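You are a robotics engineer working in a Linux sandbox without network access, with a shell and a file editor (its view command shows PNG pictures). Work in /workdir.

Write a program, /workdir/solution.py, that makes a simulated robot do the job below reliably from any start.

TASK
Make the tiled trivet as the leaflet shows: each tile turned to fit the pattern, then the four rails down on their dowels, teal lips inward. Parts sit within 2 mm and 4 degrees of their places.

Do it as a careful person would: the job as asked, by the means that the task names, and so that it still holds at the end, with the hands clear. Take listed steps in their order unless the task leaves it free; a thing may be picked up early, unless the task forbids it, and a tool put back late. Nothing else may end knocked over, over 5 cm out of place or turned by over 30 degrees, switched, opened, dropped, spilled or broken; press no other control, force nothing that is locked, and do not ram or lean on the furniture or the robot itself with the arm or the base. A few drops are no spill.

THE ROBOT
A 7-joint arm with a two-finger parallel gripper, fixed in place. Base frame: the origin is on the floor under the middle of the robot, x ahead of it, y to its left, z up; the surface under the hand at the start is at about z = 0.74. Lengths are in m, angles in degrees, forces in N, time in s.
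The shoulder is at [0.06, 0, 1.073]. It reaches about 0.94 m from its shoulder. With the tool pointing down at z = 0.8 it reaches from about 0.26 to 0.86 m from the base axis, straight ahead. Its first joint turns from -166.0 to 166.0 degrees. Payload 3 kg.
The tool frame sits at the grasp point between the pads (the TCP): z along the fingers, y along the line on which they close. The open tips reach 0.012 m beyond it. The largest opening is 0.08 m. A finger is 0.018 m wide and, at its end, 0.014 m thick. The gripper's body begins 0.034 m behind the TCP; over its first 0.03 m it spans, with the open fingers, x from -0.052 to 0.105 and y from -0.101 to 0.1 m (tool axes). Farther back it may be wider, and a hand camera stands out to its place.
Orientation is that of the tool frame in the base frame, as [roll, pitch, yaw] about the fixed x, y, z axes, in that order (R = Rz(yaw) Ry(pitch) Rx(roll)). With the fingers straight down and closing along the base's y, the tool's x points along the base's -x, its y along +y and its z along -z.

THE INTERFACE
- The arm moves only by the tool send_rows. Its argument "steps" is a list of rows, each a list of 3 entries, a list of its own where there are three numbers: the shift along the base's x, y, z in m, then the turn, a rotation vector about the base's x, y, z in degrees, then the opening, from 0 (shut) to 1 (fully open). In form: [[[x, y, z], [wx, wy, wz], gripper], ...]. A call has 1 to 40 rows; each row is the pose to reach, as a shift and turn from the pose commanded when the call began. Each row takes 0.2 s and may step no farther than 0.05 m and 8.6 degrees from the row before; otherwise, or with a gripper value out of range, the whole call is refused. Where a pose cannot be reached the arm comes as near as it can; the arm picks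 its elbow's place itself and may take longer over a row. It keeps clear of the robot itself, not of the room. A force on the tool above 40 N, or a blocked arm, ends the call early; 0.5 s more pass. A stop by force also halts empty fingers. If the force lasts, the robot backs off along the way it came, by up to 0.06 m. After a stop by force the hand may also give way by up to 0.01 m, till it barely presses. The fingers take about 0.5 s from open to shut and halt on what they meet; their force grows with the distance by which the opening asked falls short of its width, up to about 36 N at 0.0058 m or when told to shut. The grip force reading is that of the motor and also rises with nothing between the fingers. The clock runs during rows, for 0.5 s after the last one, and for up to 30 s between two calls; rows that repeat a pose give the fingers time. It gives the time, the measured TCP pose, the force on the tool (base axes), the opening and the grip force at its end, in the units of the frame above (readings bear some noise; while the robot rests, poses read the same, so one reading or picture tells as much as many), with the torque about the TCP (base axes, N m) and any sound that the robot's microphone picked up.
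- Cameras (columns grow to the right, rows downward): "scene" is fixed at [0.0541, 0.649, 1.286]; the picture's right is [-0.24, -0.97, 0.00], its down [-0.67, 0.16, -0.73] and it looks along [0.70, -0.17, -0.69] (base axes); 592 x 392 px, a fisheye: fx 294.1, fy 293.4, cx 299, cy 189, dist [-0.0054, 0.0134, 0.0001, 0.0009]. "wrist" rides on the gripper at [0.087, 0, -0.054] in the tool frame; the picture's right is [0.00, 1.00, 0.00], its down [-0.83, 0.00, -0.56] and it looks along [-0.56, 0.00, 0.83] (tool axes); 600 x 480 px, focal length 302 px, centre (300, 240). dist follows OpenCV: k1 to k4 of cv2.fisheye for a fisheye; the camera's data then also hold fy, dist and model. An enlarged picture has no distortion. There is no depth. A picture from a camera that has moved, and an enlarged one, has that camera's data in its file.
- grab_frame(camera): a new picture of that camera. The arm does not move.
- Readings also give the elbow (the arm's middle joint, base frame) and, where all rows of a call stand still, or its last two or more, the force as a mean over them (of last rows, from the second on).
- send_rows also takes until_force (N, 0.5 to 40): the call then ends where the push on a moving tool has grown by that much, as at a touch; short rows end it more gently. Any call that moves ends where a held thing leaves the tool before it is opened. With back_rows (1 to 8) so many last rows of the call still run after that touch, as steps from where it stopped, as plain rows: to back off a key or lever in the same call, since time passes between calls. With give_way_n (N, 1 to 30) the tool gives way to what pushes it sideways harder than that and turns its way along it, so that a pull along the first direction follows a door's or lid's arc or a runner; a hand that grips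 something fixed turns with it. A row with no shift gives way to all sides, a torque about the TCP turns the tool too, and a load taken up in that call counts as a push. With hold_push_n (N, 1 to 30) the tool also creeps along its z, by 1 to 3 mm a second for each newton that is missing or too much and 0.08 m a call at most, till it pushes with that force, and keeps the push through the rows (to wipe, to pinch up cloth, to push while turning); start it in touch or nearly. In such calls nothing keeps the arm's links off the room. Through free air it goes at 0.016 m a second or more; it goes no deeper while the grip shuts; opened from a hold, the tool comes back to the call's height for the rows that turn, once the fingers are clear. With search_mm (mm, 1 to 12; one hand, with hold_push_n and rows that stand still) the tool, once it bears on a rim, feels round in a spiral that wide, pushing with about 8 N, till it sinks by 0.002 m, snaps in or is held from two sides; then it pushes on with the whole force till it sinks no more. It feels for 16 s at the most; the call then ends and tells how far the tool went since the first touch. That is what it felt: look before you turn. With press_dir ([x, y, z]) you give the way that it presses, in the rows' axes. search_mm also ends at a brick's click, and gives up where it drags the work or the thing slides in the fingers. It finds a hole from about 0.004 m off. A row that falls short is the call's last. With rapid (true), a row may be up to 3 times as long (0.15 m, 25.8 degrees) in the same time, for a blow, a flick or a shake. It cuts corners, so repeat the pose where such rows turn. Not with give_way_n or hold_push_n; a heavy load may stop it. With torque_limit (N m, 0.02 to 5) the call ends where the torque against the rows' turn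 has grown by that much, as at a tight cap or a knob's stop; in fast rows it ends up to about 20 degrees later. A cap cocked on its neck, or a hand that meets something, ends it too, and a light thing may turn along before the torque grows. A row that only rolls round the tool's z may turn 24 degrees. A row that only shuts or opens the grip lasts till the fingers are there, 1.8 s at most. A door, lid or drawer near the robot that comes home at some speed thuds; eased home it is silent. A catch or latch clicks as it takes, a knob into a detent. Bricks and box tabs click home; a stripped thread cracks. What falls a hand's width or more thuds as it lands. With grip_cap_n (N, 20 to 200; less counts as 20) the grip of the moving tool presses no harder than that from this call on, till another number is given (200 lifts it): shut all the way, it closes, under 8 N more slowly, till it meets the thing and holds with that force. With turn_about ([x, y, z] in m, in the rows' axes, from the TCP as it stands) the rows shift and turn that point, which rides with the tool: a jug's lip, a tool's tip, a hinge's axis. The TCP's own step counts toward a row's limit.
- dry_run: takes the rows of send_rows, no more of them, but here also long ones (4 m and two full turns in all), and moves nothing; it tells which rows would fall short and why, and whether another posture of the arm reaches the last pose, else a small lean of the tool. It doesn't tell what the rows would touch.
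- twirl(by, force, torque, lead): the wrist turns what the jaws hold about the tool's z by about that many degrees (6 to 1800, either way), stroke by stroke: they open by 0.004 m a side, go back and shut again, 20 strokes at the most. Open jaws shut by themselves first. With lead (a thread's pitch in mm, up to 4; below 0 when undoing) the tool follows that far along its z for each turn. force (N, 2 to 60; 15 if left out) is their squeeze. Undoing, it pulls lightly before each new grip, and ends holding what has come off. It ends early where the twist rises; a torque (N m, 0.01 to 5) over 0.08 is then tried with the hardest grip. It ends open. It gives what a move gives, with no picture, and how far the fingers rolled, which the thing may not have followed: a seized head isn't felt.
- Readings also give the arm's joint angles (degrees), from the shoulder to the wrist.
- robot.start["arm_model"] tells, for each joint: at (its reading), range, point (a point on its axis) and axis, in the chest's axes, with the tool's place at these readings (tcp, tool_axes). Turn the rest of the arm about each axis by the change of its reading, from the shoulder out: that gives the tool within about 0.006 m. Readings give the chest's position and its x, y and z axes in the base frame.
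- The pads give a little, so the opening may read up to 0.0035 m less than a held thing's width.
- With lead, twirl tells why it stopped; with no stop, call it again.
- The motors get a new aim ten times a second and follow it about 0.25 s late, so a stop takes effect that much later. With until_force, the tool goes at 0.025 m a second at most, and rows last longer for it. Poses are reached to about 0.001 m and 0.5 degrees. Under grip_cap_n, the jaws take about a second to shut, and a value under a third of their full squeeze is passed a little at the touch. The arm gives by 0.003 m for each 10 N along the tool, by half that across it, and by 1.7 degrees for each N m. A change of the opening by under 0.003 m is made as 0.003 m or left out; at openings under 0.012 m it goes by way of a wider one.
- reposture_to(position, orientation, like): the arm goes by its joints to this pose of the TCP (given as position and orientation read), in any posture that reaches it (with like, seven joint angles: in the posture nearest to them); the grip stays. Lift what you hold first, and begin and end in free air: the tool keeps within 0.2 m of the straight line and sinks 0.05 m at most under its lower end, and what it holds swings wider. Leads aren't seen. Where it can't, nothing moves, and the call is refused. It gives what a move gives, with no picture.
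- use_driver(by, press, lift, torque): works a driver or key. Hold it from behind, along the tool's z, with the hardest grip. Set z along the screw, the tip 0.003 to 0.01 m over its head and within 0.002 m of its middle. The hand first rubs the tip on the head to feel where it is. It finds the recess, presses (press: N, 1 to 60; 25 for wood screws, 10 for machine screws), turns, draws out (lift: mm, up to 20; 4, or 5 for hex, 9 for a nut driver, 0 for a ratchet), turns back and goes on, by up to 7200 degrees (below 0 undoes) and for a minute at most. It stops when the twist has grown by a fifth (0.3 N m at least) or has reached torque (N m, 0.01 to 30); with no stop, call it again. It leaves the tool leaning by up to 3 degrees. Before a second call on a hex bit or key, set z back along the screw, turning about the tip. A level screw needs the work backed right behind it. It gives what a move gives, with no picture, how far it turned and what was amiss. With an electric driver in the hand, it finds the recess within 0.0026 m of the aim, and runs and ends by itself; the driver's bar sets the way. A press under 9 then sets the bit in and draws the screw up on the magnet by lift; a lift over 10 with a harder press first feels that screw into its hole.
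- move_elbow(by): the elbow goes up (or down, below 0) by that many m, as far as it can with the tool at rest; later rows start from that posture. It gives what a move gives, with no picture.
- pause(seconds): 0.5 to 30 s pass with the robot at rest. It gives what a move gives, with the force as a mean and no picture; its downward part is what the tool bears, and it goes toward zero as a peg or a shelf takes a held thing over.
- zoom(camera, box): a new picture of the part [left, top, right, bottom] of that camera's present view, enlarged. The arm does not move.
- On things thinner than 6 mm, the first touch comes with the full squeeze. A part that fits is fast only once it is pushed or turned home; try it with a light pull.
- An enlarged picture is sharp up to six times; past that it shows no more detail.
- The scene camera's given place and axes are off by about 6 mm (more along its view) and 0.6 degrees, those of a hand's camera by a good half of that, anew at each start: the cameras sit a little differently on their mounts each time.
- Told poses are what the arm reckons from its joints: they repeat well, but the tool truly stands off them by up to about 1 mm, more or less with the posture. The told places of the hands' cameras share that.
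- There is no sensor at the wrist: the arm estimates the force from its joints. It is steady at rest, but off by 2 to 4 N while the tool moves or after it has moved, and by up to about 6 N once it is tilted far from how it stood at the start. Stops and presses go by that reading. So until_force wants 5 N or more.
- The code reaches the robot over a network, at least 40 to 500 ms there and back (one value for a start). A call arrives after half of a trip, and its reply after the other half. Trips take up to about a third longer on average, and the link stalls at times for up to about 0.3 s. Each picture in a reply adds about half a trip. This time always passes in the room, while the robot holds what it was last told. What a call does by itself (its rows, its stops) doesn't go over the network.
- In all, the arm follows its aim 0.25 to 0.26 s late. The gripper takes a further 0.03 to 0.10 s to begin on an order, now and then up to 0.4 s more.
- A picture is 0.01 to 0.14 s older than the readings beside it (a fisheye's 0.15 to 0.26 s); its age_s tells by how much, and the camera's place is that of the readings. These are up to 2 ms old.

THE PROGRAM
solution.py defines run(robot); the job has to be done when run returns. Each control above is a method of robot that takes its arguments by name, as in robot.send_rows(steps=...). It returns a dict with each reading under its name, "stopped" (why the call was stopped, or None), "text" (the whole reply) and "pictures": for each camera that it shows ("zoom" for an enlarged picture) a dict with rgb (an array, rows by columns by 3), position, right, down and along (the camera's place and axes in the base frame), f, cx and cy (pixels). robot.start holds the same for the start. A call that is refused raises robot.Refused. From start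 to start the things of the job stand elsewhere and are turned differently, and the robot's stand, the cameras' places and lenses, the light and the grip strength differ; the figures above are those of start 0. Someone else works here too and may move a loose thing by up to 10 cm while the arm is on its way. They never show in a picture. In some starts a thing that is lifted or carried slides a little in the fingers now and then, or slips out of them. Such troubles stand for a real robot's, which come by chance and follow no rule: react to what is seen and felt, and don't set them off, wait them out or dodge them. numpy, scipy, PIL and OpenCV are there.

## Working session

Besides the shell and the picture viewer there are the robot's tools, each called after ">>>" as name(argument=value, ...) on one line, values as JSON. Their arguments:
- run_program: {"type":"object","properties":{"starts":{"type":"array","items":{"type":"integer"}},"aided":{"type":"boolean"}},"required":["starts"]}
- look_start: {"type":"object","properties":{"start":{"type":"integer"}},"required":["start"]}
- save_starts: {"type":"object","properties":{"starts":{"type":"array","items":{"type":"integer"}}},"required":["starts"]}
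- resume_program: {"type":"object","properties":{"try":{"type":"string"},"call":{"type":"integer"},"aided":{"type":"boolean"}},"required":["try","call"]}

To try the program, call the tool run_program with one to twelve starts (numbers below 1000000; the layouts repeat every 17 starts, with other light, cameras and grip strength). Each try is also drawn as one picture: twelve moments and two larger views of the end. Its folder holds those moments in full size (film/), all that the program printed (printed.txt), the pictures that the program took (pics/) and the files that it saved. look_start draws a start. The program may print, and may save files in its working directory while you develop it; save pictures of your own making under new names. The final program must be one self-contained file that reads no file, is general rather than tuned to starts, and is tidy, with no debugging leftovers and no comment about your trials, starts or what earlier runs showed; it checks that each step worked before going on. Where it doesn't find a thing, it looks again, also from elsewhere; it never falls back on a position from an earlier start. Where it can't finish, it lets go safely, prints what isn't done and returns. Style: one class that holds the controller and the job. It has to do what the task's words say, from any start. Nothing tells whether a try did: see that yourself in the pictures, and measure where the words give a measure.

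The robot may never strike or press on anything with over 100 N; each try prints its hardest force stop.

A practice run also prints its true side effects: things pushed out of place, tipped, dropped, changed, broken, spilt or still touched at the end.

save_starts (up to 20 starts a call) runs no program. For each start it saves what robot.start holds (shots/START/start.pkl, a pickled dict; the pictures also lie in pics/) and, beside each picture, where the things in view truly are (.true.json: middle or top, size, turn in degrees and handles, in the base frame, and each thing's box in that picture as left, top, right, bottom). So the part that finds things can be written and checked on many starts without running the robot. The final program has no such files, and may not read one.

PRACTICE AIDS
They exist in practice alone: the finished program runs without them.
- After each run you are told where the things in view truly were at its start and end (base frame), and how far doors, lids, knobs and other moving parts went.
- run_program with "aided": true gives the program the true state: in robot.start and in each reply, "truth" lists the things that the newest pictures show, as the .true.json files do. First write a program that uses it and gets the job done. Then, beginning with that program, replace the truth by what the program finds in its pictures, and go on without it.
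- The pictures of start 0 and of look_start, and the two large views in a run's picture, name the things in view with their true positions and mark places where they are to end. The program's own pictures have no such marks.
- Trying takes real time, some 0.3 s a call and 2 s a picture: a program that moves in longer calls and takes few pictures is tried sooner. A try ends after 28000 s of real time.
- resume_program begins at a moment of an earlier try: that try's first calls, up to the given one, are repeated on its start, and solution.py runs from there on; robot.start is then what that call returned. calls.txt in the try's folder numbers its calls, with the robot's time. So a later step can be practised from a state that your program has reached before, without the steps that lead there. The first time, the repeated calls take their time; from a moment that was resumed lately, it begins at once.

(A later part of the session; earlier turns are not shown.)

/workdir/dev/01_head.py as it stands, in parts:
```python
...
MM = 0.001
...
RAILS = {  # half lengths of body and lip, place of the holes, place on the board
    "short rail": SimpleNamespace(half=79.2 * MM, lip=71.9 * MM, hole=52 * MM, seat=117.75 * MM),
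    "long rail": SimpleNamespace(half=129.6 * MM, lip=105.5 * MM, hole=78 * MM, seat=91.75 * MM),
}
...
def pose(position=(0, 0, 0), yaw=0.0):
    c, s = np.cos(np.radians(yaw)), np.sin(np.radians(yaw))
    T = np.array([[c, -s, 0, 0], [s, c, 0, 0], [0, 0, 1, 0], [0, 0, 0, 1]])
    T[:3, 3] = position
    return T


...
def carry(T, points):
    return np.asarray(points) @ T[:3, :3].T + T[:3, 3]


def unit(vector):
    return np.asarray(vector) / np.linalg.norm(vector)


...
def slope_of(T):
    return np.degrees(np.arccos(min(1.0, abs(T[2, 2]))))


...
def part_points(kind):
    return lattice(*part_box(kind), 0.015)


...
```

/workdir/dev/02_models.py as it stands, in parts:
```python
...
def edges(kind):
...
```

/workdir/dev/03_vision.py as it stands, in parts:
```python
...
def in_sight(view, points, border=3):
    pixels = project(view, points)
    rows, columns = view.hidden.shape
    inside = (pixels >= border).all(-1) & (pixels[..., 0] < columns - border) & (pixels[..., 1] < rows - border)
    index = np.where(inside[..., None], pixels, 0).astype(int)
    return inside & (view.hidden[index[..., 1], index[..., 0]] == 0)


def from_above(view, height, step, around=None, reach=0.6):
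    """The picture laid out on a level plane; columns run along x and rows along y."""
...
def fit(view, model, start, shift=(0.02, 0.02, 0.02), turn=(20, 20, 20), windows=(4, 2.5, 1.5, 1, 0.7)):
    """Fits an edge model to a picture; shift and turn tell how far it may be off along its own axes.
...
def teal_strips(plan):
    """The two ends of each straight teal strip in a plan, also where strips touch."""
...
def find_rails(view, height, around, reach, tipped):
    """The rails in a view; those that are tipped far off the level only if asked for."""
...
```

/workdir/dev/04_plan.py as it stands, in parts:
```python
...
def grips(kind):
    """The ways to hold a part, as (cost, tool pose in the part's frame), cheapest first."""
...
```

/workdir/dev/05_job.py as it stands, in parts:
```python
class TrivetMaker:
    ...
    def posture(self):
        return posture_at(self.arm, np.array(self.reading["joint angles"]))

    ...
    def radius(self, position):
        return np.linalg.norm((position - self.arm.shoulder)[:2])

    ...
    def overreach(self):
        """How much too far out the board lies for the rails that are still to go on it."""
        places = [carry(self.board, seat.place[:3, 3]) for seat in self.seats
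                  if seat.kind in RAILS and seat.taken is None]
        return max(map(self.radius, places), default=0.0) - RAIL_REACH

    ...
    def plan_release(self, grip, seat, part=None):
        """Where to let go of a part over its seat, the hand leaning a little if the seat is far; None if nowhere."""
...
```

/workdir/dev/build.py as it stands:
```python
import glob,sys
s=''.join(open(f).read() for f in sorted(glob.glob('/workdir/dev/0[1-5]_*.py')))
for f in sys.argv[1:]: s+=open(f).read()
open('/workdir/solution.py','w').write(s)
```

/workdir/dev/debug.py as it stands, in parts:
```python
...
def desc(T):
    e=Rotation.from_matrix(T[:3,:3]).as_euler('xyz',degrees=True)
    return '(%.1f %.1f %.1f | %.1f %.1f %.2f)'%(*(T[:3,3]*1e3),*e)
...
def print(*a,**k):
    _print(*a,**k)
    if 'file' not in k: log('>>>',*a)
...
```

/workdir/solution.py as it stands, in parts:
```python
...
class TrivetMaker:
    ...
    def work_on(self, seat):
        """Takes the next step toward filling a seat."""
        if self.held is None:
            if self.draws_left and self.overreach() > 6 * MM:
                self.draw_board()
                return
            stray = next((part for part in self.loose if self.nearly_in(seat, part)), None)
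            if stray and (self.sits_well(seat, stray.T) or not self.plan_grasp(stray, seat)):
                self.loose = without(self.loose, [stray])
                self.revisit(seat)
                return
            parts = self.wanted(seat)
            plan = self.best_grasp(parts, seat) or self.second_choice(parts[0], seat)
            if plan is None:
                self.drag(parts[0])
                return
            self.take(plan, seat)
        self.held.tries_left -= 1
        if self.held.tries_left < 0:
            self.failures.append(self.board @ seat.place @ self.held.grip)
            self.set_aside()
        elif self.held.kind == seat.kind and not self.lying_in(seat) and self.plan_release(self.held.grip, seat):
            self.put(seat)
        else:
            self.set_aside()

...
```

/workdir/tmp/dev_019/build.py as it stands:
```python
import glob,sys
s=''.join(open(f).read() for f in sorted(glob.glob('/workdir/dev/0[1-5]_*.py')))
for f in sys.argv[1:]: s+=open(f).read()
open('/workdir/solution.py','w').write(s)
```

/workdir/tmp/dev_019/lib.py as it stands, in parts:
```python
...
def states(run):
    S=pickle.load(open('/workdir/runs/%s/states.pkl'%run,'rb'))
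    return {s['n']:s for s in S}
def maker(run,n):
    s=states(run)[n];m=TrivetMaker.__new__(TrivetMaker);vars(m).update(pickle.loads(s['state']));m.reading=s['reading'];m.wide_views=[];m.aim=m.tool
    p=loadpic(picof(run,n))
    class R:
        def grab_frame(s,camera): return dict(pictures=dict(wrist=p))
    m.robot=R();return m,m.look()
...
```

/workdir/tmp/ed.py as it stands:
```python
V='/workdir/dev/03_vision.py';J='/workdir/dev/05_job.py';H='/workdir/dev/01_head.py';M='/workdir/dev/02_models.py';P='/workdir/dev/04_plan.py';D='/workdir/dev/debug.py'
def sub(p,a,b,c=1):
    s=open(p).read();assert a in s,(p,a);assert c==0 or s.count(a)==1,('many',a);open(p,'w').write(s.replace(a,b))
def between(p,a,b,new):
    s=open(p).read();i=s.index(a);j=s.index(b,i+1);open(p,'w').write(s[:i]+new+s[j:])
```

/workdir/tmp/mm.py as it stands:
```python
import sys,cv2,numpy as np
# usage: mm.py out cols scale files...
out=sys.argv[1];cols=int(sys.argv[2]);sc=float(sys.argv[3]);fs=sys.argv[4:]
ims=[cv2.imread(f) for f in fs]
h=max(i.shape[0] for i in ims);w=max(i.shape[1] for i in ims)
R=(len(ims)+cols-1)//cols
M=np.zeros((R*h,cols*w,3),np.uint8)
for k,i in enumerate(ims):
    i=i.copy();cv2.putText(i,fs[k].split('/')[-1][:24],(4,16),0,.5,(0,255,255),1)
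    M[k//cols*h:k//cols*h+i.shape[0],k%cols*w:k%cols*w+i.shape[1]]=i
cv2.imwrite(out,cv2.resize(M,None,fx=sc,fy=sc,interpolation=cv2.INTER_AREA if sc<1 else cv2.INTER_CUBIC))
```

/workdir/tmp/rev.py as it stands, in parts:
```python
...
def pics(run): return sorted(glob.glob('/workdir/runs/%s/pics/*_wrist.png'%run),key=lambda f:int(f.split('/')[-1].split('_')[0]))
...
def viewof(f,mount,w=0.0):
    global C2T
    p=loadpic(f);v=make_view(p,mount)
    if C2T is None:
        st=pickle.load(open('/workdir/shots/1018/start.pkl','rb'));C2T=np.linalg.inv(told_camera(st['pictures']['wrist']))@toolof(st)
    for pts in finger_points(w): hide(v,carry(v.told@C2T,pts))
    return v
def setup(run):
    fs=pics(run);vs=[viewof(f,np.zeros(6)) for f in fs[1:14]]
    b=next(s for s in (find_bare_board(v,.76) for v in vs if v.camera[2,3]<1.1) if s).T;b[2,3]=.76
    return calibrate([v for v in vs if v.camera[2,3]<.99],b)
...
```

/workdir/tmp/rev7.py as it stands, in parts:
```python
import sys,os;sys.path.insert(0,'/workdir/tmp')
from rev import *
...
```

>>> run_program(starts=[66,83,100,117,134])

```text
start 66: the program ran to its end; ended at 72 s after 29 calls; force stops 0; side effects: none; picture: runs/044_start66/film.png
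truly, at the start (base frame, m): blue tile middle [0.689, 0.149, 0.752], turned -12.0 degrees; green tile middle [0.71, 0.349, 0.754], turned 45.0 degrees; green tile middle [0.667, 0.404, 0.754], turned -36.0 degrees; blue tile middle [0.6, 0.349, 0.754], turned -136.0 degrees; green tile middle [0.871, 0.332, 0.752], turned -29.0 degrees; yellow tile middle [0.71, 0.239, 0.754], turned 43.0 degrees; yellow tile middle [0.765, 0.294, 0.754], turned 133.0 degrees; green tile middle [0.765, 0.404, 0.754], turned 43.0 degrees; blue tile middle [0.655, 0.294, 0.754], turned 138.0 degrees; green tile middle [0.544, 0.294, 0.754], turned 133.0 degrees; green tile middle [0.71, 0.46, 0.754], turned -132.0 degrees; blue tile middle [0.6, 0.239, 0.754], turned -133.0 degrees; long rail middle [0.407, 0.712, 0.754], turned -141.0 degrees; long rail middle [0.241, 0.763, 0.756], turned -135.0 degrees; short rail middle [0.284, 0.72, 0.756], turned -135.0 degrees; short rail middle [0.183, 0.821, 0.756], turned 34.0 degrees
truly, at the end (base frame, m): green tile middle [0.71, 0.349, 0.754], turned 45.0 degrees; green tile middle [0.667, 0.404, 0.754], turned -36.0 degrees; blue tile middle [0.6, 0.349, 0.754], turned -136.0 degrees; yellow tile middle [0.71, 0.239, 0.754], turned 43.0 degrees; yellow tile middle [0.765, 0.294, 0.754], turned 133.0 degrees; green tile middle [0.765, 0.404, 0.754], turned 43.0 degrees; blue tile middle [0.655, 0.294, 0.754], turned 138.0 degrees; green tile middle [0.544, 0.294, 0.754], turned 133.0 degrees; green tile middle [0.71, 0.46, 0.754], turned -132.0 degrees; blue tile middle [0.6, 0.239, 0.754], turned -133.0 degrees; long rail middle [0.407, 0.712, 0.754], turned -141.0 degrees; long rail middle [0.241, 0.763, 0.756], turned -135.0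 degrees; short rail middle [0.284, 0.72, 0.756], turned -135.0 degrees; short rail middle [0.183, 0.821, 0.756], turned 34.0 degrees; trivet base middle [0.517, 0.56, 0.756], turned 138.0 degrees; tile board middle [0.682, 0.322, 0.744], turned 135.0 degrees
over 43.4 -> 4.9 moved 39.0 turned 3.0 (516.7 560.9 761.4 | 0.0 0.0 138.01)

start 83: the program ran to its end; ended at 70 s after 29 calls; force stops 0; side effects: none; picture: runs/044_start83/film.png
truly, at the start (base frame, m): blue tile middle [0.689, 0.149, 0.752], turned -12.0 degrees; green tile middle [0.71, 0.349, 0.754], turned 45.0 degrees; green tile middle [0.667, 0.404, 0.754], turned -36.0 degrees; blue tile middle [0.6, 0.349, 0.754], turned -136.0 degrees; green tile middle [0.871, 0.332, 0.752], turned -29.0 degrees; yellow tile middle [0.71, 0.239, 0.754], turned 43.0 degrees; yellow tile middle [0.765, 0.294, 0.754], turned 133.0 degrees; green tile middle [0.765, 0.405, 0.754], turned 43.0 degrees; blue tile middle [0.655, 0.294, 0.754], turned 138.0 degrees; green tile middle [0.544, 0.294, 0.754], turned 133.0 degrees; green tile middle [0.71, 0.46, 0.754], turned -132.0 degrees; blue tile middle [0.6, 0.239, 0.754], turned -133.0 degrees; long rail middle [0.407, 0.712, 0.754], turned -141.0 degrees; long rail middle [0.241, 0.763, 0.756], turned -135.0 degrees; short rail middle [0.284, 0.72, 0.756], turned -135.0 degrees; short rail middle [0.182, 0.821, 0.756], turned 34.0 degrees
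truly, at the end (base frame, m): blue tile middle [0.689, 0.149, 0.752], turned -12.0 degrees; green tile middle [0.667, 0.404, 0.754], turned -36.0 degrees; blue tile middle [0.6, 0.349, 0.754], turned -136.0 degrees; green tile middle [0.871, 0.332, 0.752], turned -29.0 degrees; green tile middle [0.765, 0.405, 0.754], turned 43.0 degrees; green tile middle [0.544, 0.294, 0.754], turned 133.0 degrees; green tile middle [0.71, 0.46, 0.754], turned -132.0 degrees; blue tile middle [0.6, 0.239, 0.754], turned -133.0 degrees; long rail middle [0.407, 0.712, 0.754], turned -141.0 degrees; long rail middle [0.241, 0.763, 0.756], turned -135.0 degrees; short rail middle [0.284, 0.72, 0.756], turned -135.0 degrees; short rail middle [0.182, 0.821, 0.756], turned 34.0 degrees; trivet base middle [0.516, 0.56, 0.756], turned 138.0 degrees; tile board middle [0.682, 0.322, 0.744], turned 135.0 degrees; rail board middle [0.261, 0.743, 0.744], turned 135.0 degrees; tiled trivet leaflet middle [0.545, 0.085, 0.873], turned 135.0 degrees
over 42.9 -> 4.9 moved 38.6 turned 3.2 (517.3 560.1 761.1 | 0.0 0.0 138.04)

start 100: the program ran to its end; ended at 79 s after 30 calls; force stops 0; side effects: none; picture: runs/044_start100/film.png
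truly, at the start (base frame, m): blue tile middle [0.689, 0.149, 0.752], turned -12.0 degrees; green tile middle [0.71, 0.349, 0.754], turned 45.0 degrees; green tile middle [0.667, 0.404, 0.754], turned -36.0 degrees; blue tile middle [0.6, 0.349, 0.754], turned -136.0 degrees; green tile middle [0.871, 0.332, 0.752], turned -29.0 degrees; yellow tile middle [0.71, 0.239, 0.754], turned 43.0 degrees; yellow tile middle [0.765, 0.294, 0.754], turned 133.0 degrees; green tile middle [0.765, 0.404, 0.754], turned 43.0 degrees; blue tile middle [0.655, 0.294, 0.754], turned 138.0 degrees; green tile middle [0.544, 0.294, 0.754], turned 133.0 degrees; green tile middle [0.71, 0.46, 0.754], turned -132.0 degrees; blue tile middle [0.6, 0.239, 0.754], turned -133.0 degrees; long rail middle [0.407, 0.712, 0.754], turned -141.0 degrees; long rail middle [0.241, 0.763, 0.756], turned -135.0 degrees; short rail middle [0.284, 0.72, 0.756], turned -135.0 degrees; tiled trivet leaflet middle [0.545, 0.085, 0.873], turned 135.0 degrees
truly, at the end (base frame, m): green tile middle [0.71, 0.349, 0.754], turned 45.0 degrees; green tile middle [0.667, 0.404, 0.754], turned -36.0 degrees; blue tile middle [0.6, 0.349, 0.754], turned -136.0 degrees; green tile middle [0.765, 0.404, 0.754], turned 43.0 degrees; blue tile middle [0.655, 0.294, 0.754], turned 138.0 degrees; green tile middle [0.544, 0.294, 0.754], turned 133.0 degrees; green tile middle [0.71, 0.46, 0.754], turned -132.0 degrees; blue tile middle [0.6, 0.239, 0.754], turned -133.0 degrees; long rail middle [0.407, 0.712, 0.754], turned -141.0 degrees; long rail middle [0.241, 0.763, 0.756], turned -135.0 degrees; short rail middle [0.284, 0.72, 0.756], turned -135.0 degrees; trivet base middle [0.519, 0.559, 0.756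], turned 137.0 degrees; tile board middle [0.682, 0.322, 0.744], turned 135.0 degrees; rail board middle [0.262, 0.742, 0.744], turned 135.0 degrees; tiled trivet leaflet middle [0.545, 0.085, 0.873], turned 135.0 degrees
over 42.7 -> 5.4 moved 37.6 turned 1.5 (519.0 559.7 760.3 | 0.0 0.0 136.63)

start 117: the program ran to its end; ended at 71 s after 29 calls; force stops 0; side effects: none; picture: runs/044_start117/film.png
truly, at the start (base frame, m): blue tile middle [0.689, 0.149, 0.752], turned -12.0 degrees; green tile middle [0.71, 0.349, 0.754], turned 45.0 degrees; green tile middle [0.667, 0.404, 0.754], turned -36.0 degrees; blue tile middle [0.6, 0.349, 0.754], turned -136.0 degrees; green tile middle [0.871, 0.332, 0.752], turned -29.0 degrees; yellow tile middle [0.71, 0.239, 0.754], turned 43.0 degrees; yellow tile middle [0.765, 0.294, 0.754], turned 133.0 degrees; green tile middle [0.765, 0.405, 0.754], turned 43.0 degrees; blue tile middle [0.655, 0.294, 0.754], turned 138.0 degrees; green tile middle [0.544, 0.294, 0.754], turned 133.0 degrees; green tile middle [0.71, 0.46, 0.754], turned -132.0 degrees; blue tile middle [0.6, 0.239, 0.754], turned -133.0 degrees; long rail middle [0.407, 0.712, 0.754], turned -141.0 degrees; long rail middle [0.241, 0.763, 0.756], turned -135.0 degrees; short rail middle [0.284, 0.72, 0.756], turned -135.0 degrees; short rail middle [0.182, 0.821, 0.756], turned 34.0 degrees
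truly, at the end (base frame, m): blue tile middle [0.689, 0.149, 0.752], turned -12.0 degrees; green tile middle [0.71, 0.349, 0.754], turned 45.0 degrees; green tile middle [0.667, 0.404, 0.754], turned -36.0 degrees; blue tile middle [0.6, 0.349, 0.754], turned -136.0 degrees; green tile middle [0.871, 0.332, 0.752], turned -29.0 degrees; yellow tile middle [0.71, 0.239, 0.754], turned 43.0 degrees; yellow tile middle [0.765, 0.294, 0.754], turned 133.0 degrees; green tile middle [0.765, 0.405, 0.754], turned 43.0 degrees; blue tile middle [0.655, 0.294, 0.754], turned 138.0 degrees; green tile middle [0.544, 0.294, 0.754], turned 133.0 degrees; green tile middle [0.71, 0.46, 0.754], turned -132.0 degrees; blue tile middle [0.6, 0.239, 0.754], turned -133.0 degrees; long rail middle [0.407, 0.712, 0.754], turned -141.0 degrees; long rail middle [0.241, 0.763, 0.756], turned -135.0 degrees; short rail middle [0.284, 0.72, 0.756], turned -135.0 degrees; short rail middle [0.182, 0.821, 0.756], turned 34.0 degrees
over 42.6 -> 5.9 moved 37.1 turned 2.0 (519.8 559.7 760.3 | 0.0 0.0 137.39)

start 134: the program ran to its end; ended at 108 s after 43 calls; force stops 0; side effects: none; picture: runs/044_start134/film.png
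truly, at the start (base frame, m): blue tile middle [0.689, 0.149, 0.752], turned -12.0 degrees; green tile middle [0.71, 0.349, 0.754], turned 45.0 degrees; green tile middle [0.667, 0.404, 0.754], turned -36.0 degrees; blue tile middle [0.6, 0.349, 0.754], turned -136.0 degrees; green tile middle [0.871, 0.332, 0.752], turned -29.0 degrees; yellow tile middle [0.71, 0.239, 0.754], turned 43.0 degrees; yellow tile middle [0.765, 0.294, 0.754], turned 133.0 degrees; green tile middle [0.765, 0.404, 0.754], turned 43.0 degrees; blue tile middle [0.655, 0.294, 0.754], turned 138.0 degrees; green tile middle [0.544, 0.294, 0.754], turned 133.0 degrees; green tile middle [0.71, 0.46, 0.754], turned -132.0 degrees; blue tile middle [0.6, 0.239, 0.754], turned -133.0 degrees; long rail middle [0.407, 0.712, 0.754], turned -141.0 degrees; long rail middle [0.241, 0.763, 0.756], turned -135.0 degrees; short rail middle [0.284, 0.72, 0.756], turned -135.0 degrees; trivet base middle [0.544, 0.587, 0.756], turned 135.0 degrees
truly, at the end (base frame, m): blue tile middle [0.689, 0.149, 0.752], turned -12.0 degrees; green tile middle [0.71, 0.349, 0.754], turned 45.0 degrees; green tile middle [0.667, 0.404, 0.754], turned -36.0 degrees; blue tile middle [0.6, 0.349, 0.754], turned -136.0 degrees; yellow tile middle [0.71, 0.239, 0.754], turned 43.0 degrees; yellow tile middle [0.765, 0.294, 0.754], turned 133.0 degrees; green tile middle [0.765, 0.404, 0.754], turned 43.0 degrees; blue tile middle [0.655, 0.294, 0.754], turned 138.0 degrees; green tile middle [0.544, 0.294, 0.754], turned 133.0 degrees; green tile middle [0.71, 0.46, 0.754], turned -132.0 degrees; blue tile middle [0.6, 0.239, 0.754], turned -133.0 degrees; long rail middle [0.407, 0.712, 0.754], turned -141.0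 degrees; long rail middle [0.241, 0.763, 0.756], turned -135.0 degrees; short rail middle [0.284, 0.72, 0.756], turned -135.0 degrees; trivet base middle [0.517, 0.561, 0.756], turned 139.0 degrees; tile board middle [0.682, 0.322, 0.744], turned 135.0 degrees
over 41.8 -> 6.3 moved 36.2 turned 3.9 (517.3 562.1 759.7 | 0.0 0.0 139.01)
the board doesn't come nearer
over 6.3 -> 6.3 moved 36.2 turned 3.8 (517.4 561.9 759.9 | 0.0 0.0 138.97)
the board doesn't come nearer
over 6.3 -> 5.5 moved 37.0 turned 3.8 (516.7 561.4 759.8 | 0.0 0.0 138.91)
```

```bash
cd /workdir && cat > tmp/far.py <<'EOF'
import sys;sys.path.insert(0,'/workdir/dev')
from lib import *
run='034_start49';ns=list(states(run));m,v=maker(run,ns[-8])
for s in m.seats: s.taken=s.place
far=max(m.seats[14:],key=lambda s:m.radius((m.board@s.place)[:3,3]));far.taken=None;m.loose=[];m.held=None
b=m.board.copy();inward=unit((m.arm.shoulder-b[:3,3])*[1,1,0]);o=m.overreach()
for over in (0,4,6,8,10,12,15,18,22):
    m.board=pose(-inward*(over*MM-o))@b;out=[]
    for c,g in grips('long rail'):
        p=m.plan_release(g,far)
        if p: out.append((round(p.cost+c,1),'grip slope %.0f x%.0f'%(slope_of(g),g[0,3]*1e3),'lean %.0f'%slope_of(p.T@np.linalg.inv(g)),'drop %.1f'%(p.drop*1e3),'stretch %.3f'%p.posture.stretch))
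    print(round(m.overreach()*1e3),len(out),sorted(out)[:2])
EOF
python tmp/far.py; grep -n "ARM_GIVE\|RAIL_REACH" dev/0*.py
```

```text
0 146 [(np.float64(3.4), 'grip slope 0 x-25', 'lean 4', 'drop 3.5', 'stretch 0.704'), (np.float64(3.7), 'grip slope 0 x-25', 'lean 4', 'drop 3.5', 'stretch 0.704')]
4 125 [(np.float64(4.5), 'grip slope 0 x-50', 'lean 4', 'drop 3.5', 'stretch 0.704'), (np.float64(4.5), 'grip slope 0 x-50', 'lean 4', 'drop 3.5', 'stretch 0.704')]
6 115 [(np.float64(5.0), 'grip slope 0 x-25', 'lean 6', 'drop 5.0', 'stretch 0.703'), (np.float64(5.2), 'grip slope 0 x-25', 'lean 6', 'drop 5.0', 'stretch 0.703')]
8 104 [(np.float64(5.5), 'grip slope 0 x-25', 'lean 6', 'drop 5.0', 'stretch 0.705'), (np.float64(5.7), 'grip slope 0 x-25', 'lean 6', 'drop 5.0', 'stretch 0.705')]
10 94 [(np.float64(6.1), 'grip slope 0 x-25', 'lean 6', 'drop 5.0', 'stretch 0.706'), (np.float64(6.1), 'grip slope 0 x-50', 'lean 6', 'drop 5.0', 'stretch 0.702')]
12 84 [(np.float64(6.6), 'grip slope 0 x-50', 'lean 6', 'drop 5.0', 'stretch 0.704'), (np.float64(6.6), 'grip slope 0 x-50', 'lean 6', 'drop 5.0', 'stretch 0.704')]
15 63 [(np.float64(7.5), 'grip slope 0 x-50', 'lean 6', 'drop 5.0', 'stretch 0.707'), (np.float64(7.5), 'grip slope 0 x-50', 'lean 6', 'drop 5.0', 'stretch 0.707')]
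18 55 [(np.float64(8.5), 'grip slope 0 x-50', 'lean 6', 'drop 5.0', 'stretch 0.710'), (np.float64(8.5), 'grip slope 0 x-50', 'lean 6', 'drop 5.0', 'stretch 0.710')]
22 36 [(np.float64(10.2), 'grip slope 0 x-50', 'lean 6', 'drop 5.0', 'stretch 0.715'), (np.float64(10.2), 'grip slope 0 x-50', 'lean 6', 'drop 5.0', 'stretch 0.715')]
dev/01_head.py:43:ARM_GIVE = 10 * MM  # how far the tool lags while it draws the board
dev/01_head.py:51:RAIL_REACH = 0.81  # farther out, the hand would have to lean more than a rail can on its dowels
dev/05_job.py:312:        return max(map(self.radius, places), default=0.0) - RAIL_REACH
dev/05_job.py:816:        self.slide_to(pose(inward * (too_far + ARM_GIVE)) @ self.tool, 2 * MM, PRESS_FORCE)
```

```bash
cd /workdir && python - <<'EOF'
import sys;sys.path.insert(0,'/workdir/tmp')
from ed import *
sub(H,"ARM_GIVE = 10 * MM  # how far the tool lags while it draws the board","ARM_GIVE = 13 * MM  # how far the board lags behind the aim while the fingertips draw it")
sub(J,"self.draws_left and self.overreach() > 6 * MM","self.draws_left and self.overreach() > 8 * MM")
EOF
python dev/build.py; diff tmp/final_v4.py solution.py; cp solution.py tmp/final_v5.py; awk 'length>120' solution.py; python -c "print([(s,s%17) for s in (151,168,1024,1025,1026,1027,1029,1030,1031,1032,1034,1036,1037,1038)])"
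```

```text
43c43
< ARM_GIVE = 10 * MM  # how far the tool lags while it draws the board
---
> ARM_GIVE = 13 * MM  # how far the board lags behind the aim while the fingertips draw it
876a877
>         self.draws_left = 3
927c928
<             if self.overreach() > 6 * MM:
---
>             if self.draws_left and self.overreach() > 8 * MM:
1669a1671
>         self.draws_left -= 1
[(151, 15), (168, 15), (1024, 4), (1025, 5), (1026, 6), (1027, 7), (1029, 9), (1030, 10), (1031, 11), (1032, 12), (1034, 14), (1036, 16), (1037, 0), (1038, 1)]
```

>>> run_program(starts=[151,168,1024,1025])

```text
start 151: the program ran to its end; ended at 673 s after 333 calls; force stops 0; side effects: none; picture: runs/045_start151/film.png
truly, at the start (base frame, m): blue tile middle [0.689, 0.149, 0.752], turned -12.0 degrees; green tile middle [0.71, 0.349, 0.754], turned 45.0 degrees; green tile middle [0.667, 0.404, 0.754], turned -36.0 degrees; blue tile middle [0.6, 0.349, 0.754], turned -136.0 degrees; green tile middle [0.871, 0.332, 0.752], turned -29.0 degrees; yellow tile middle [0.71, 0.239, 0.754], turned 43.0 degrees; yellow tile middle [0.765, 0.294, 0.754], turned 133.0 degrees; green tile middle [0.765, 0.404, 0.754], turned 43.0 degrees; blue tile middle [0.655, 0.294, 0.754], turned 138.0 degrees; green tile middle [0.544, 0.294, 0.754], turned 133.0 degrees; green tile middle [0.71, 0.46, 0.754], turned -132.0 degrees; blue tile middle [0.6, 0.239, 0.754], turned -133.0 degrees; long rail middle [0.407, 0.712, 0.754], turned -141.0 degrees; long rail middle [0.241, 0.763, 0.756], turned -135.0 degrees; short rail middle [0.284, 0.72, 0.756], turned -135.0 degrees; short rail middle [0.183, 0.821, 0.756], turned 34.0 degrees
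truly, at the end (base frame, m): blue tile middle [0.609, 0.53, 0.765], turned 133.0 degrees; green tile middle [0.465, 0.608, 0.765], turned -137.0 degrees; green tile middle [0.571, 0.494, 0.765], turned 43.0 degrees; blue tile middle [0.533, 0.459, 0.765], turned 43.0 degrees; green tile middle [0.538, 0.606, 0.765], turned 133.0 degrees; yellow tile middle [0.5, 0.57, 0.765], turned -137.0 degrees; yellow tile middle [0.536, 0.532, 0.765], turned 43.0 degrees; green tile middle [0.574, 0.568, 0.765], turned 133.0 degrees; blue tile middle [0.427, 0.572, 0.765], turned -47.0 degrees; green tile middle [0.498, 0.496, 0.765], turned -47.0 degrees; green tile middle [0.462, 0.535, 0.765], turned -47.0 degrees; blue tile middle [0.503, 0.643, 0.765], turned -136.0 degrees; long rail middle [0.583, 0.611, 0.767], turned 133.0 degrees; long rail middle [0.453, 0.491, 0.767], turned -47.0 degrees; short rail middle [0.44, 0.635, 0.767], turned -137.0 degrees; short rail middle [0.596, 0.467, 0.767], turned 43.0 degrees
yellow tile: in place
yellow tile: in place
green tile: in place
green tile: in place
green tile: in place
green tile: in place
green tile: in place
green tile: in place
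blue tile: in place
blue tile: in place
blue tile: in place
blue tile: in place
short rail: in place
short rail: in place
long rail: in place
long rail: in place
The trivet is made.

start 168: the program ran to its end; ended at 1836 s after 523 calls; force stops 0; side effects: none; picture: runs/045_start168/film.png
truly, at the start (base frame, m): blue tile middle [0.689, 0.149, 0.752], turned -12.0 degrees; green tile middle [0.71, 0.349, 0.754], turned 45.0 degrees; green tile middle [0.667, 0.404, 0.754], turned -36.0 degrees; blue tile middle [0.6, 0.349, 0.754], turned -136.0 degrees; green tile middle [0.871, 0.332, 0.752], turned -29.0 degrees; yellow tile middle [0.71, 0.239, 0.754], turned 43.0 degrees; yellow tile middle [0.765, 0.294, 0.754], turned 133.0 degrees; green tile middle [0.765, 0.405, 0.754], turned 43.0 degrees; blue tile middle [0.655, 0.294, 0.754], turned 138.0 degrees; green tile middle [0.544, 0.294, 0.754], turned 133.0 degrees; green tile middle [0.71, 0.46, 0.754], turned -132.0 degrees; blue tile middle [0.6, 0.239, 0.754], turned -133.0 degrees; long rail middle [0.407, 0.712, 0.754], turned -141.0 degrees; long rail middle [0.241, 0.763, 0.756], turned -135.0 degrees; short rail middle [0.284, 0.72, 0.756], turned -135.0 degrees; short rail middle [0.182, 0.821, 0.756], turned 34.0 degrees
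truly, at the end (base frame, m): blue tile middle [0.51, 0.64, 0.765], turned -140.0 degrees; green tile middle [0.47, 0.607, 0.765], turned -140.0 degrees; green tile middle [0.57, 0.487, 0.765], turned 40.0 degrees; blue tile middle [0.53, 0.454, 0.765], turned 40.0 degrees; green tile middle [0.543, 0.601, 0.765], turned 130.0 degrees; yellow tile middle [0.503, 0.567, 0.765], turned -140.0 degrees; yellow tile middle [0.536, 0.527, 0.765], turned 40.0 degrees; green tile middle [0.577, 0.561, 0.765], turned 129.0 degrees; blue tile middle [0.43, 0.574, 0.765], turned -50.0 degrees; green tile middle [0.496, 0.494, 0.765], turned -50.0 degrees; green tile middle [0.463, 0.534, 0.765], turned -50.0 degrees; blue tile middle [0.61, 0.52, 0.765], turned 130.0 degrees; long rail middle [0.407, 0.712, 0.754], turned -141.0 degrees; long rail middle [0.241, 0.763, 0.756], turned -135.0 degrees; short rail middle [0.447, 0.636, 0.767], turned -140.0 degrees; short rail middle [0.182, 0.821, 0.756], turned 34.0 degrees
yellow tile: in place
yellow tile: the yellow tile slipped out of the fingers
yellow tile: in place
green tile: in place
green tile: in place
green tile: in place
green tile: in place
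green tile: in place
green tile: in place
blue tile: in place
blue tile: in place
blue tile: in place
blue tile: in place
short rail: in place
short rail: none is to be seen
short rail: none is to be seen
short rail: none is to be seen
short rail: none is to be seen
short rail: none is to be seen
short rail: none is to be seen
short rail: none is to be seen
short rail: none is to be seen
short rail: none is to be seen
short rail: none is to be seen
short rail: none is to be seen
short rail: none is to be seen
short rail: none is to be seen
short rail: none is to be seen
short rail: none is to be seen
Stopped: a short rail could not be put in its place. Not in place: short rail, long rail, long rail

start 1024: the program ran to its end; ended at 799 s after 343 calls; force stops 0; side effects: none; picture: runs/045_start1024/film.png
truly, at the start (base frame, m): blue tile middle [0.61, 0.154, 0.753], turned 119.0 degrees; green tile middle [0.639, 0.349, 0.754], turned 45.0 degrees; green tile middle [0.592, 0.405, 0.754], turned -88.0 degrees; blue tile middle [0.529, 0.349, 0.754], turned -136.0 degrees; green tile middle [0.748, 0.525, 0.745], turned -97.0 degrees; yellow tile middle [0.639, 0.239, 0.754], turned 43.0 degrees; yellow tile middle [0.734, 0.269, 0.752], turned 3.0 degrees; green tile middle [0.72, 0.405, 0.754], turned -151.0 degrees; blue tile middle [0.584, 0.294, 0.754], turned 138.0 degrees; green tile middle [0.474, 0.294, 0.754], turned 133.0 degrees; green tile middle [0.639, 0.46, 0.754], turned -132.0 degrees; blue tile middle [0.529, 0.239, 0.754], turned -133.0 degrees; long rail middle [0.274, 0.697, 0.756], turned -137.0 degrees; long rail middle [0.192, 0.785, 0.756], turned -137.0 degrees; short rail middle [0.233, 0.741, 0.756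], turned -137.0 degrees; short rail middle [0.152, 0.829, 0.756], turned -137.0 degrees
truly, at the end (base frame, m): blue tile middle [0.456, 0.679, 0.765], turned -135.0 degrees; green tile middle [0.419, 0.642, 0.765], turned -135.0 degrees; green tile middle [0.455, 0.532, 0.765], turned -45.0 degrees; blue tile middle [0.492, 0.495, 0.765], turned 45.0 degrees; green tile middle [0.492, 0.643, 0.765], turned 135.0 degrees; yellow tile middle [0.492, 0.568, 0.765], turned 45.0 degrees; yellow tile middle [0.455, 0.606, 0.765], turned -135.0 degrees; green tile middle [0.529, 0.532, 0.765], turned 45.0 degrees; blue tile middle [0.382, 0.606, 0.765], turned -45.0 degrees; green tile middle [0.418, 0.568, 0.765], turned -45.0 degrees; green tile middle [0.529, 0.605, 0.765], turned 135.0 degrees; blue tile middle [0.566, 0.568, 0.765], turned 135.0 degrees; long rail middle [0.411, 0.525, 0.767], turned -45.0 degrees; long rail middle [0.536, 0.649, 0.767], turned 135.0 degrees; short rail middle [0.393, 0.668, 0.767], turned -135.0 degrees; short rail middle [0.554, 0.506, 0.767], turned 45.0 degrees
yellow tile: in place
yellow tile: in place
green tile: in place
green tile: in place
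green tile: in place
green tile: in place
green tile: in place
green tile: the green tile slipped out of the fingers
green tile: in place
blue tile: in place
blue tile: in place
blue tile: in place
blue tile: in place
short rail: in place
short rail: in place
long rail: in place
long rail: a long rail is no longer where it was
long rail: in place
The trivet is made.

start 1025: the program ran to its end; ended at 714 s after 318 calls; force stops 0; side effects: none; picture: runs/045_start1025/film.png
truly, at the start (base frame, m): blue tile middle [0.493, -0.357, 0.754], turned -1.0 degrees; green tile middle [0.653, -0.287, 0.754], turned -3.0 degrees; green tile middle [0.65, -0.187, 0.754], turned -132.0 degrees; blue tile middle [0.579, -0.205, 0.754], turned 177.0 degrees; green tile middle [0.877, -0.218, 0.745], turned 128.0 degrees; yellow tile middle [0.571, -0.361, 0.754], turned -5.0 degrees; yellow tile middle [0.649, -0.365, 0.754], turned 85.0 degrees; green tile middle [0.731, -0.291, 0.754], turned -5.0 degrees; blue tile middle [0.575, -0.283, 0.754], turned 90.0 degrees; green tile middle [0.501, -0.202, 0.754], turned 85.0 degrees; green tile middle [0.735, -0.213, 0.754], turned 180.0 degrees; blue tile middle [0.497, -0.28, 0.754], turned 179.0 degrees; long rail middle [0.597, 0.224, 0.756], turned 6.0 degrees; long rail middle [0.621, 0.355, 0.756], turned 177.0 degrees; short rail middle [0.617, 0.295, 0.756], turned 177.0 degrees; short rail middle [0.624, 0.415, 0.756], turned 177.0 degrees
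truly, at the end (base frame, m): blue tile middle [0.752, 0.108, 0.765], turned -180.0 degrees; green tile middle [0.648, 0.004, 0.765], turned -90.0 degrees; green tile middle [0.7, 0.108, 0.765], turned 180.0 degrees; blue tile middle [0.648, 0.108, 0.765], turned -90.0 degrees; green tile middle [0.752, 0.056, 0.765], turned 90.0 degrees; yellow tile middle [0.7, 0.056, 0.765], turned 180.0 degrees; yellow tile middle [0.7, 0.004, 0.765], turned 0.0 degrees; green tile middle [0.648, 0.056, 0.765], turned -90.0 degrees; blue tile middle [0.648, -0.048, 0.765], turned 0.0 degrees; green tile middle [0.752, 0.004, 0.765], turned 90.0 degrees; green tile middle [0.7, -0.048, 0.765], turned 0.0 degrees; blue tile middle [0.752, -0.048, 0.765], turned 90.0 degrees; long rail middle [0.788, 0.03, 0.767], turned 90.0 degrees; long rail middle [0.612, 0.03, 0.767], turned -90.0 degrees; short rail middle [0.7, 0.144, 0.767], turned 180.0 degrees; short rail middle [0.7, -0.084, 0.767], turned 0.0 degrees
yellow tile: the yellow tile slipped out of the fingers
yellow tile: in place
yellow tile: in place
green tile: the green tile slipped out of the fingers
green tile: in place
green tile: in place
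green tile: in place
green tile: in place
green tile: in place
green tile: in place
blue tile: in place
blue tile: in place
blue tile: in place
blue tile: in place
short rail: in place
short rail: in place
long rail: in place
long rail: in place
The trivet is made.
```

```bash
cd /workdir && cat > tmp/rev8.py <<'EOF'
import sys,os;sys.path.insert(0,'/workdir/tmp')
from rev import *
run='045_start168'
mount,board=setup(run);print(desc(board))
T=pose((0.182,0.821,0.7635),34)@pose((0,-3.4*MM,0))
out=[]
for f in pics(run):
    n=int(f.split('/')[-1].split('_')[0])
    if n>345: break
    v=viewof(f,mount,0.0)
    sh=in_sight(v,carry(T,part_points('short rail'))).mean()
    if sh<.5: continue
    a=fit(v,edges('short rail'),T,(0.02,0.02,0.003),(1,1,10),(5,3.5,2.5));b=fit(v,edges('short rail'),a.T,turn=(4,10,10),windows=(3,2,1.5,1,.7))
    rims=[b.close[np.linalg.norm(b.samples-(x*RAILS['short rail'].hole,0),axis=1)<6*MM] for x in (-1,1)] if b.score else []
    plan=from_above(v,.762,MM,T[:3,3],.2)
    print(n,'d %.2f share %.2f sc %.2f'%(np.linalg.norm(v.camera[:3,3]-T[:3,3]),sh,b.score),[round(r.mean(),2) for r in rims if len(r)],desc(b.T),'strips',[np.round(e[:,:2]*1e3).astype(int).tolist() for e in teal_strips(plan)],[(r.kind,round(r.score,2)) for r in find_rails(v,.762,T[:3,3],.2,False)])
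    out.append(f)
print(' '.join(out))
EOF
OMP_NUM_THREADS=1 python tmp/rev8.py
```

```text
(545.0 586.4 760.0) rp 0.0 0.0 yaw 134.86
3 d 0.82 share 1.00 sc 1.00 [np.float64(1.0), np.float64(1.0)] (183.1 818.7 762.0) rp 2.0 -0.2 yaw 33.77 strips [[[241, 661], [340, 759]], [[174, 680], [312, 816]]] [('short rail', 0.87), ('long rail', 0.93)]
24 d 0.69 share 1.00 sc 1.00 [np.float64(1.0), np.float64(1.0)] (184.8 813.1 765.3) rp 1.5 1.0 yaw 34.41 strips [] []
28 d 0.55 share 0.69 sc 0.00 [] (183.9 818.2 763.5) rp 0.0 0.0 yaw 34.00 strips [] []
31 d 0.56 share 0.75 sc 0.73 [np.float64(0.94)] (187.2 816.2 763.7) rp 2.2 -0.3 yaw 33.92 strips [[[241, 663], [343, 764]], [[207, 714], [324, 829]]] [('short rail', 0.99)]
37 d 0.57 share 1.00 sc 0.76 [np.float64(0.97), np.float64(1.0)] (189.3 816.1 765.1) rp 1.5 -0.1 yaw 34.04 strips [[[212, 719], [322, 830]]] []
39 d 0.52 share 0.55 sc 0.79 [np.float64(0.97)] (187.2 817.3 764.2) rp 0.9 0.4 yaw 34.66 strips [[[269, 692], [341, 764]]] []
49 d 0.42 share 0.92 sc 0.80 [np.float64(1.0), np.float64(0.91)] (186.4 817.6 763.4) rp 2.1 0.1 yaw 34.05 strips [[[241, 661], [344, 764]], [[175, 680], [326, 829]]] [('short rail', 0.98), ('long rail', 0.98)]
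59 d 0.58 share 0.64 sc 1.00 [np.float64(1.0)] (181.2 820.9 760.5) rp 0.4 0.0 yaw 34.47 strips [[[226, 733], [325, 830]]] []
62 d 0.57 share 0.74 sc 1.00 [np.float64(1.0)] (183.5 820.1 760.8) rp 0.2 -0.4 yaw 33.64 strips [[[240, 660], [344, 763]], [[194, 698], [326, 829]], [[146, 811], [233, 870]]] [('short rail', 0.98)]
68 d 0.75 share 1.00 sc 1.00 [np.float64(1.0), np.float64(1.0)] (185.2 815.4 765.4) rp 1.0 0.3 yaw 34.23 strips [[[242, 660], [341, 759]], [[175, 679], [324, 827]]] [('short rail', 1.0), ('long rail', 0.99)]
70 d 0.69 share 1.00 sc 1.00 [np.float64(1.0), np.float64(1.0)] (184.7 814.5 765.5) rp 1.8 0.8 yaw 34.49 strips [] []
80 d 0.55 share 0.71 sc 0.87 [np.float64(1.0)] (183.5 819.1 761.5) rp 0.5 0.0 yaw 34.29 strips [[[240, 660], [334, 754]], [[202, 707], [286, 791]]] [('short rail', 0.81)]
107 d 0.58 share 0.92 sc 0.99 [np.float64(0.97), np.float64(1.0)] (185.8 818.1 762.5) rp -0.1 0.3 yaw 34.67 strips [[[241, 660], [344, 763]], [[175, 680], [317, 820]], [[119, 793], [225, 865]]] [('short rail', 0.96), ('long rail', 0.99), ('short rail', 0.99)]
110 d 0.58 share 0.79 sc 0.97 [np.float64(0.91)] (182.7 820.8 761.2) rp 0.7 -0.3 yaw 33.87 strips [[[251, 672], [344, 764]], [[192, 698], [325, 831]], [[146, 813], [233, 873]]] [('short rail', 0.92), ('long rail', 1.0)]
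112 d 0.58 share 0.80 sc 1.00 [np.float64(1.0)] (181.9 822.0 760.5) rp 0.3 -0.5 yaw 33.59 strips [[[254, 675], [344, 764]], [[195, 701], [325, 831]], [[146, 813], [233, 873]]] [('short rail', 0.92), ('long rail', 1.0)]
114 d 0.58 share 0.94 sc 0.98 [np.float64(1.0), np.float64(0.94)] (185.7 817.5 762.8) rp -0.0 -0.1 yaw 34.06 strips [[[240, 660], [344, 763]], [[175, 679], [317, 821]], [[119, 793], [231, 869]]] [('short rail', 0.98), ('long rail', 0.99), ('short rail', 0.98)]
119 d 0.76 share 1.00 sc 1.00 [np.float64(1.0), np.float64(1.0)] (185.1 814.7 765.6) rp 1.3 0.6 yaw 34.51 strips [[[241, 660], [340, 758]], [[175, 678], [323, 826]]] [('short rail', 0.99), ('long rail', 1.0)]
122 d 0.69 share 1.00 sc 1.00 [np.float64(1.0), np.float64(1.0)] (184.3 813.5 766.7) rp 1.3 1.0 yaw 34.65 strips [] []
244 d 0.76 share 1.00 sc 0.99 [np.float64(1.0), np.float64(1.0)] (184.1 816.6 763.5) rp 1.3 -0.2 yaw 33.57 strips [[[241, 660], [340, 759]], [[175, 679], [323, 827]]] [('short rail', 1.0), ('long rail', 0.99)]
246 d 0.69 share 1.00 sc 1.00 [np.float64(1.0), np.float64(1.0)] (185.0 815.7 764.1) rp 1.7 0.4 yaw 34.10 strips [] []
/workdir/runs/045_start168/pics/003_wrist.png /workdir/runs/045_start168/pics/024_wrist.png /workdir/runs/045_start168/pics/028_wrist.png /workdir/runs/045_start168/pics/031_wrist.png /workdir/runs/045_start168/pics/037_wrist.png /workdir/runs/045_start168/pics/039_wrist.png /workdir/runs/045_start168/pics/049_wrist.png /workdir/runs/045_start168/pics/059_wrist.png /workdir/runs/045_start168/pics/062_wrist.png /workdir/runs/045_start168/pics/068_wrist.png /workdir/runs/045_start168/pics/070_wrist.png /workdir/runs/045_start168/pics/080_wrist.png /workdir/runs/045_start168/pics/107_wrist.png /workdir/runs/045_start168/pics/110_wrist.png /workdir/runs/045_start168/pics/112_wrist.png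 /workdir/runs/045_start168/pics/114_wrist.png /workdir/runs/045_start168/pics/119_wrist.png /workdir/runs/045_start168/pics/122_wrist.png /workdir/runs/045_start168/pics/244_wrist.png /workdir/runs/045_start168/pics/246_wrist.png
```

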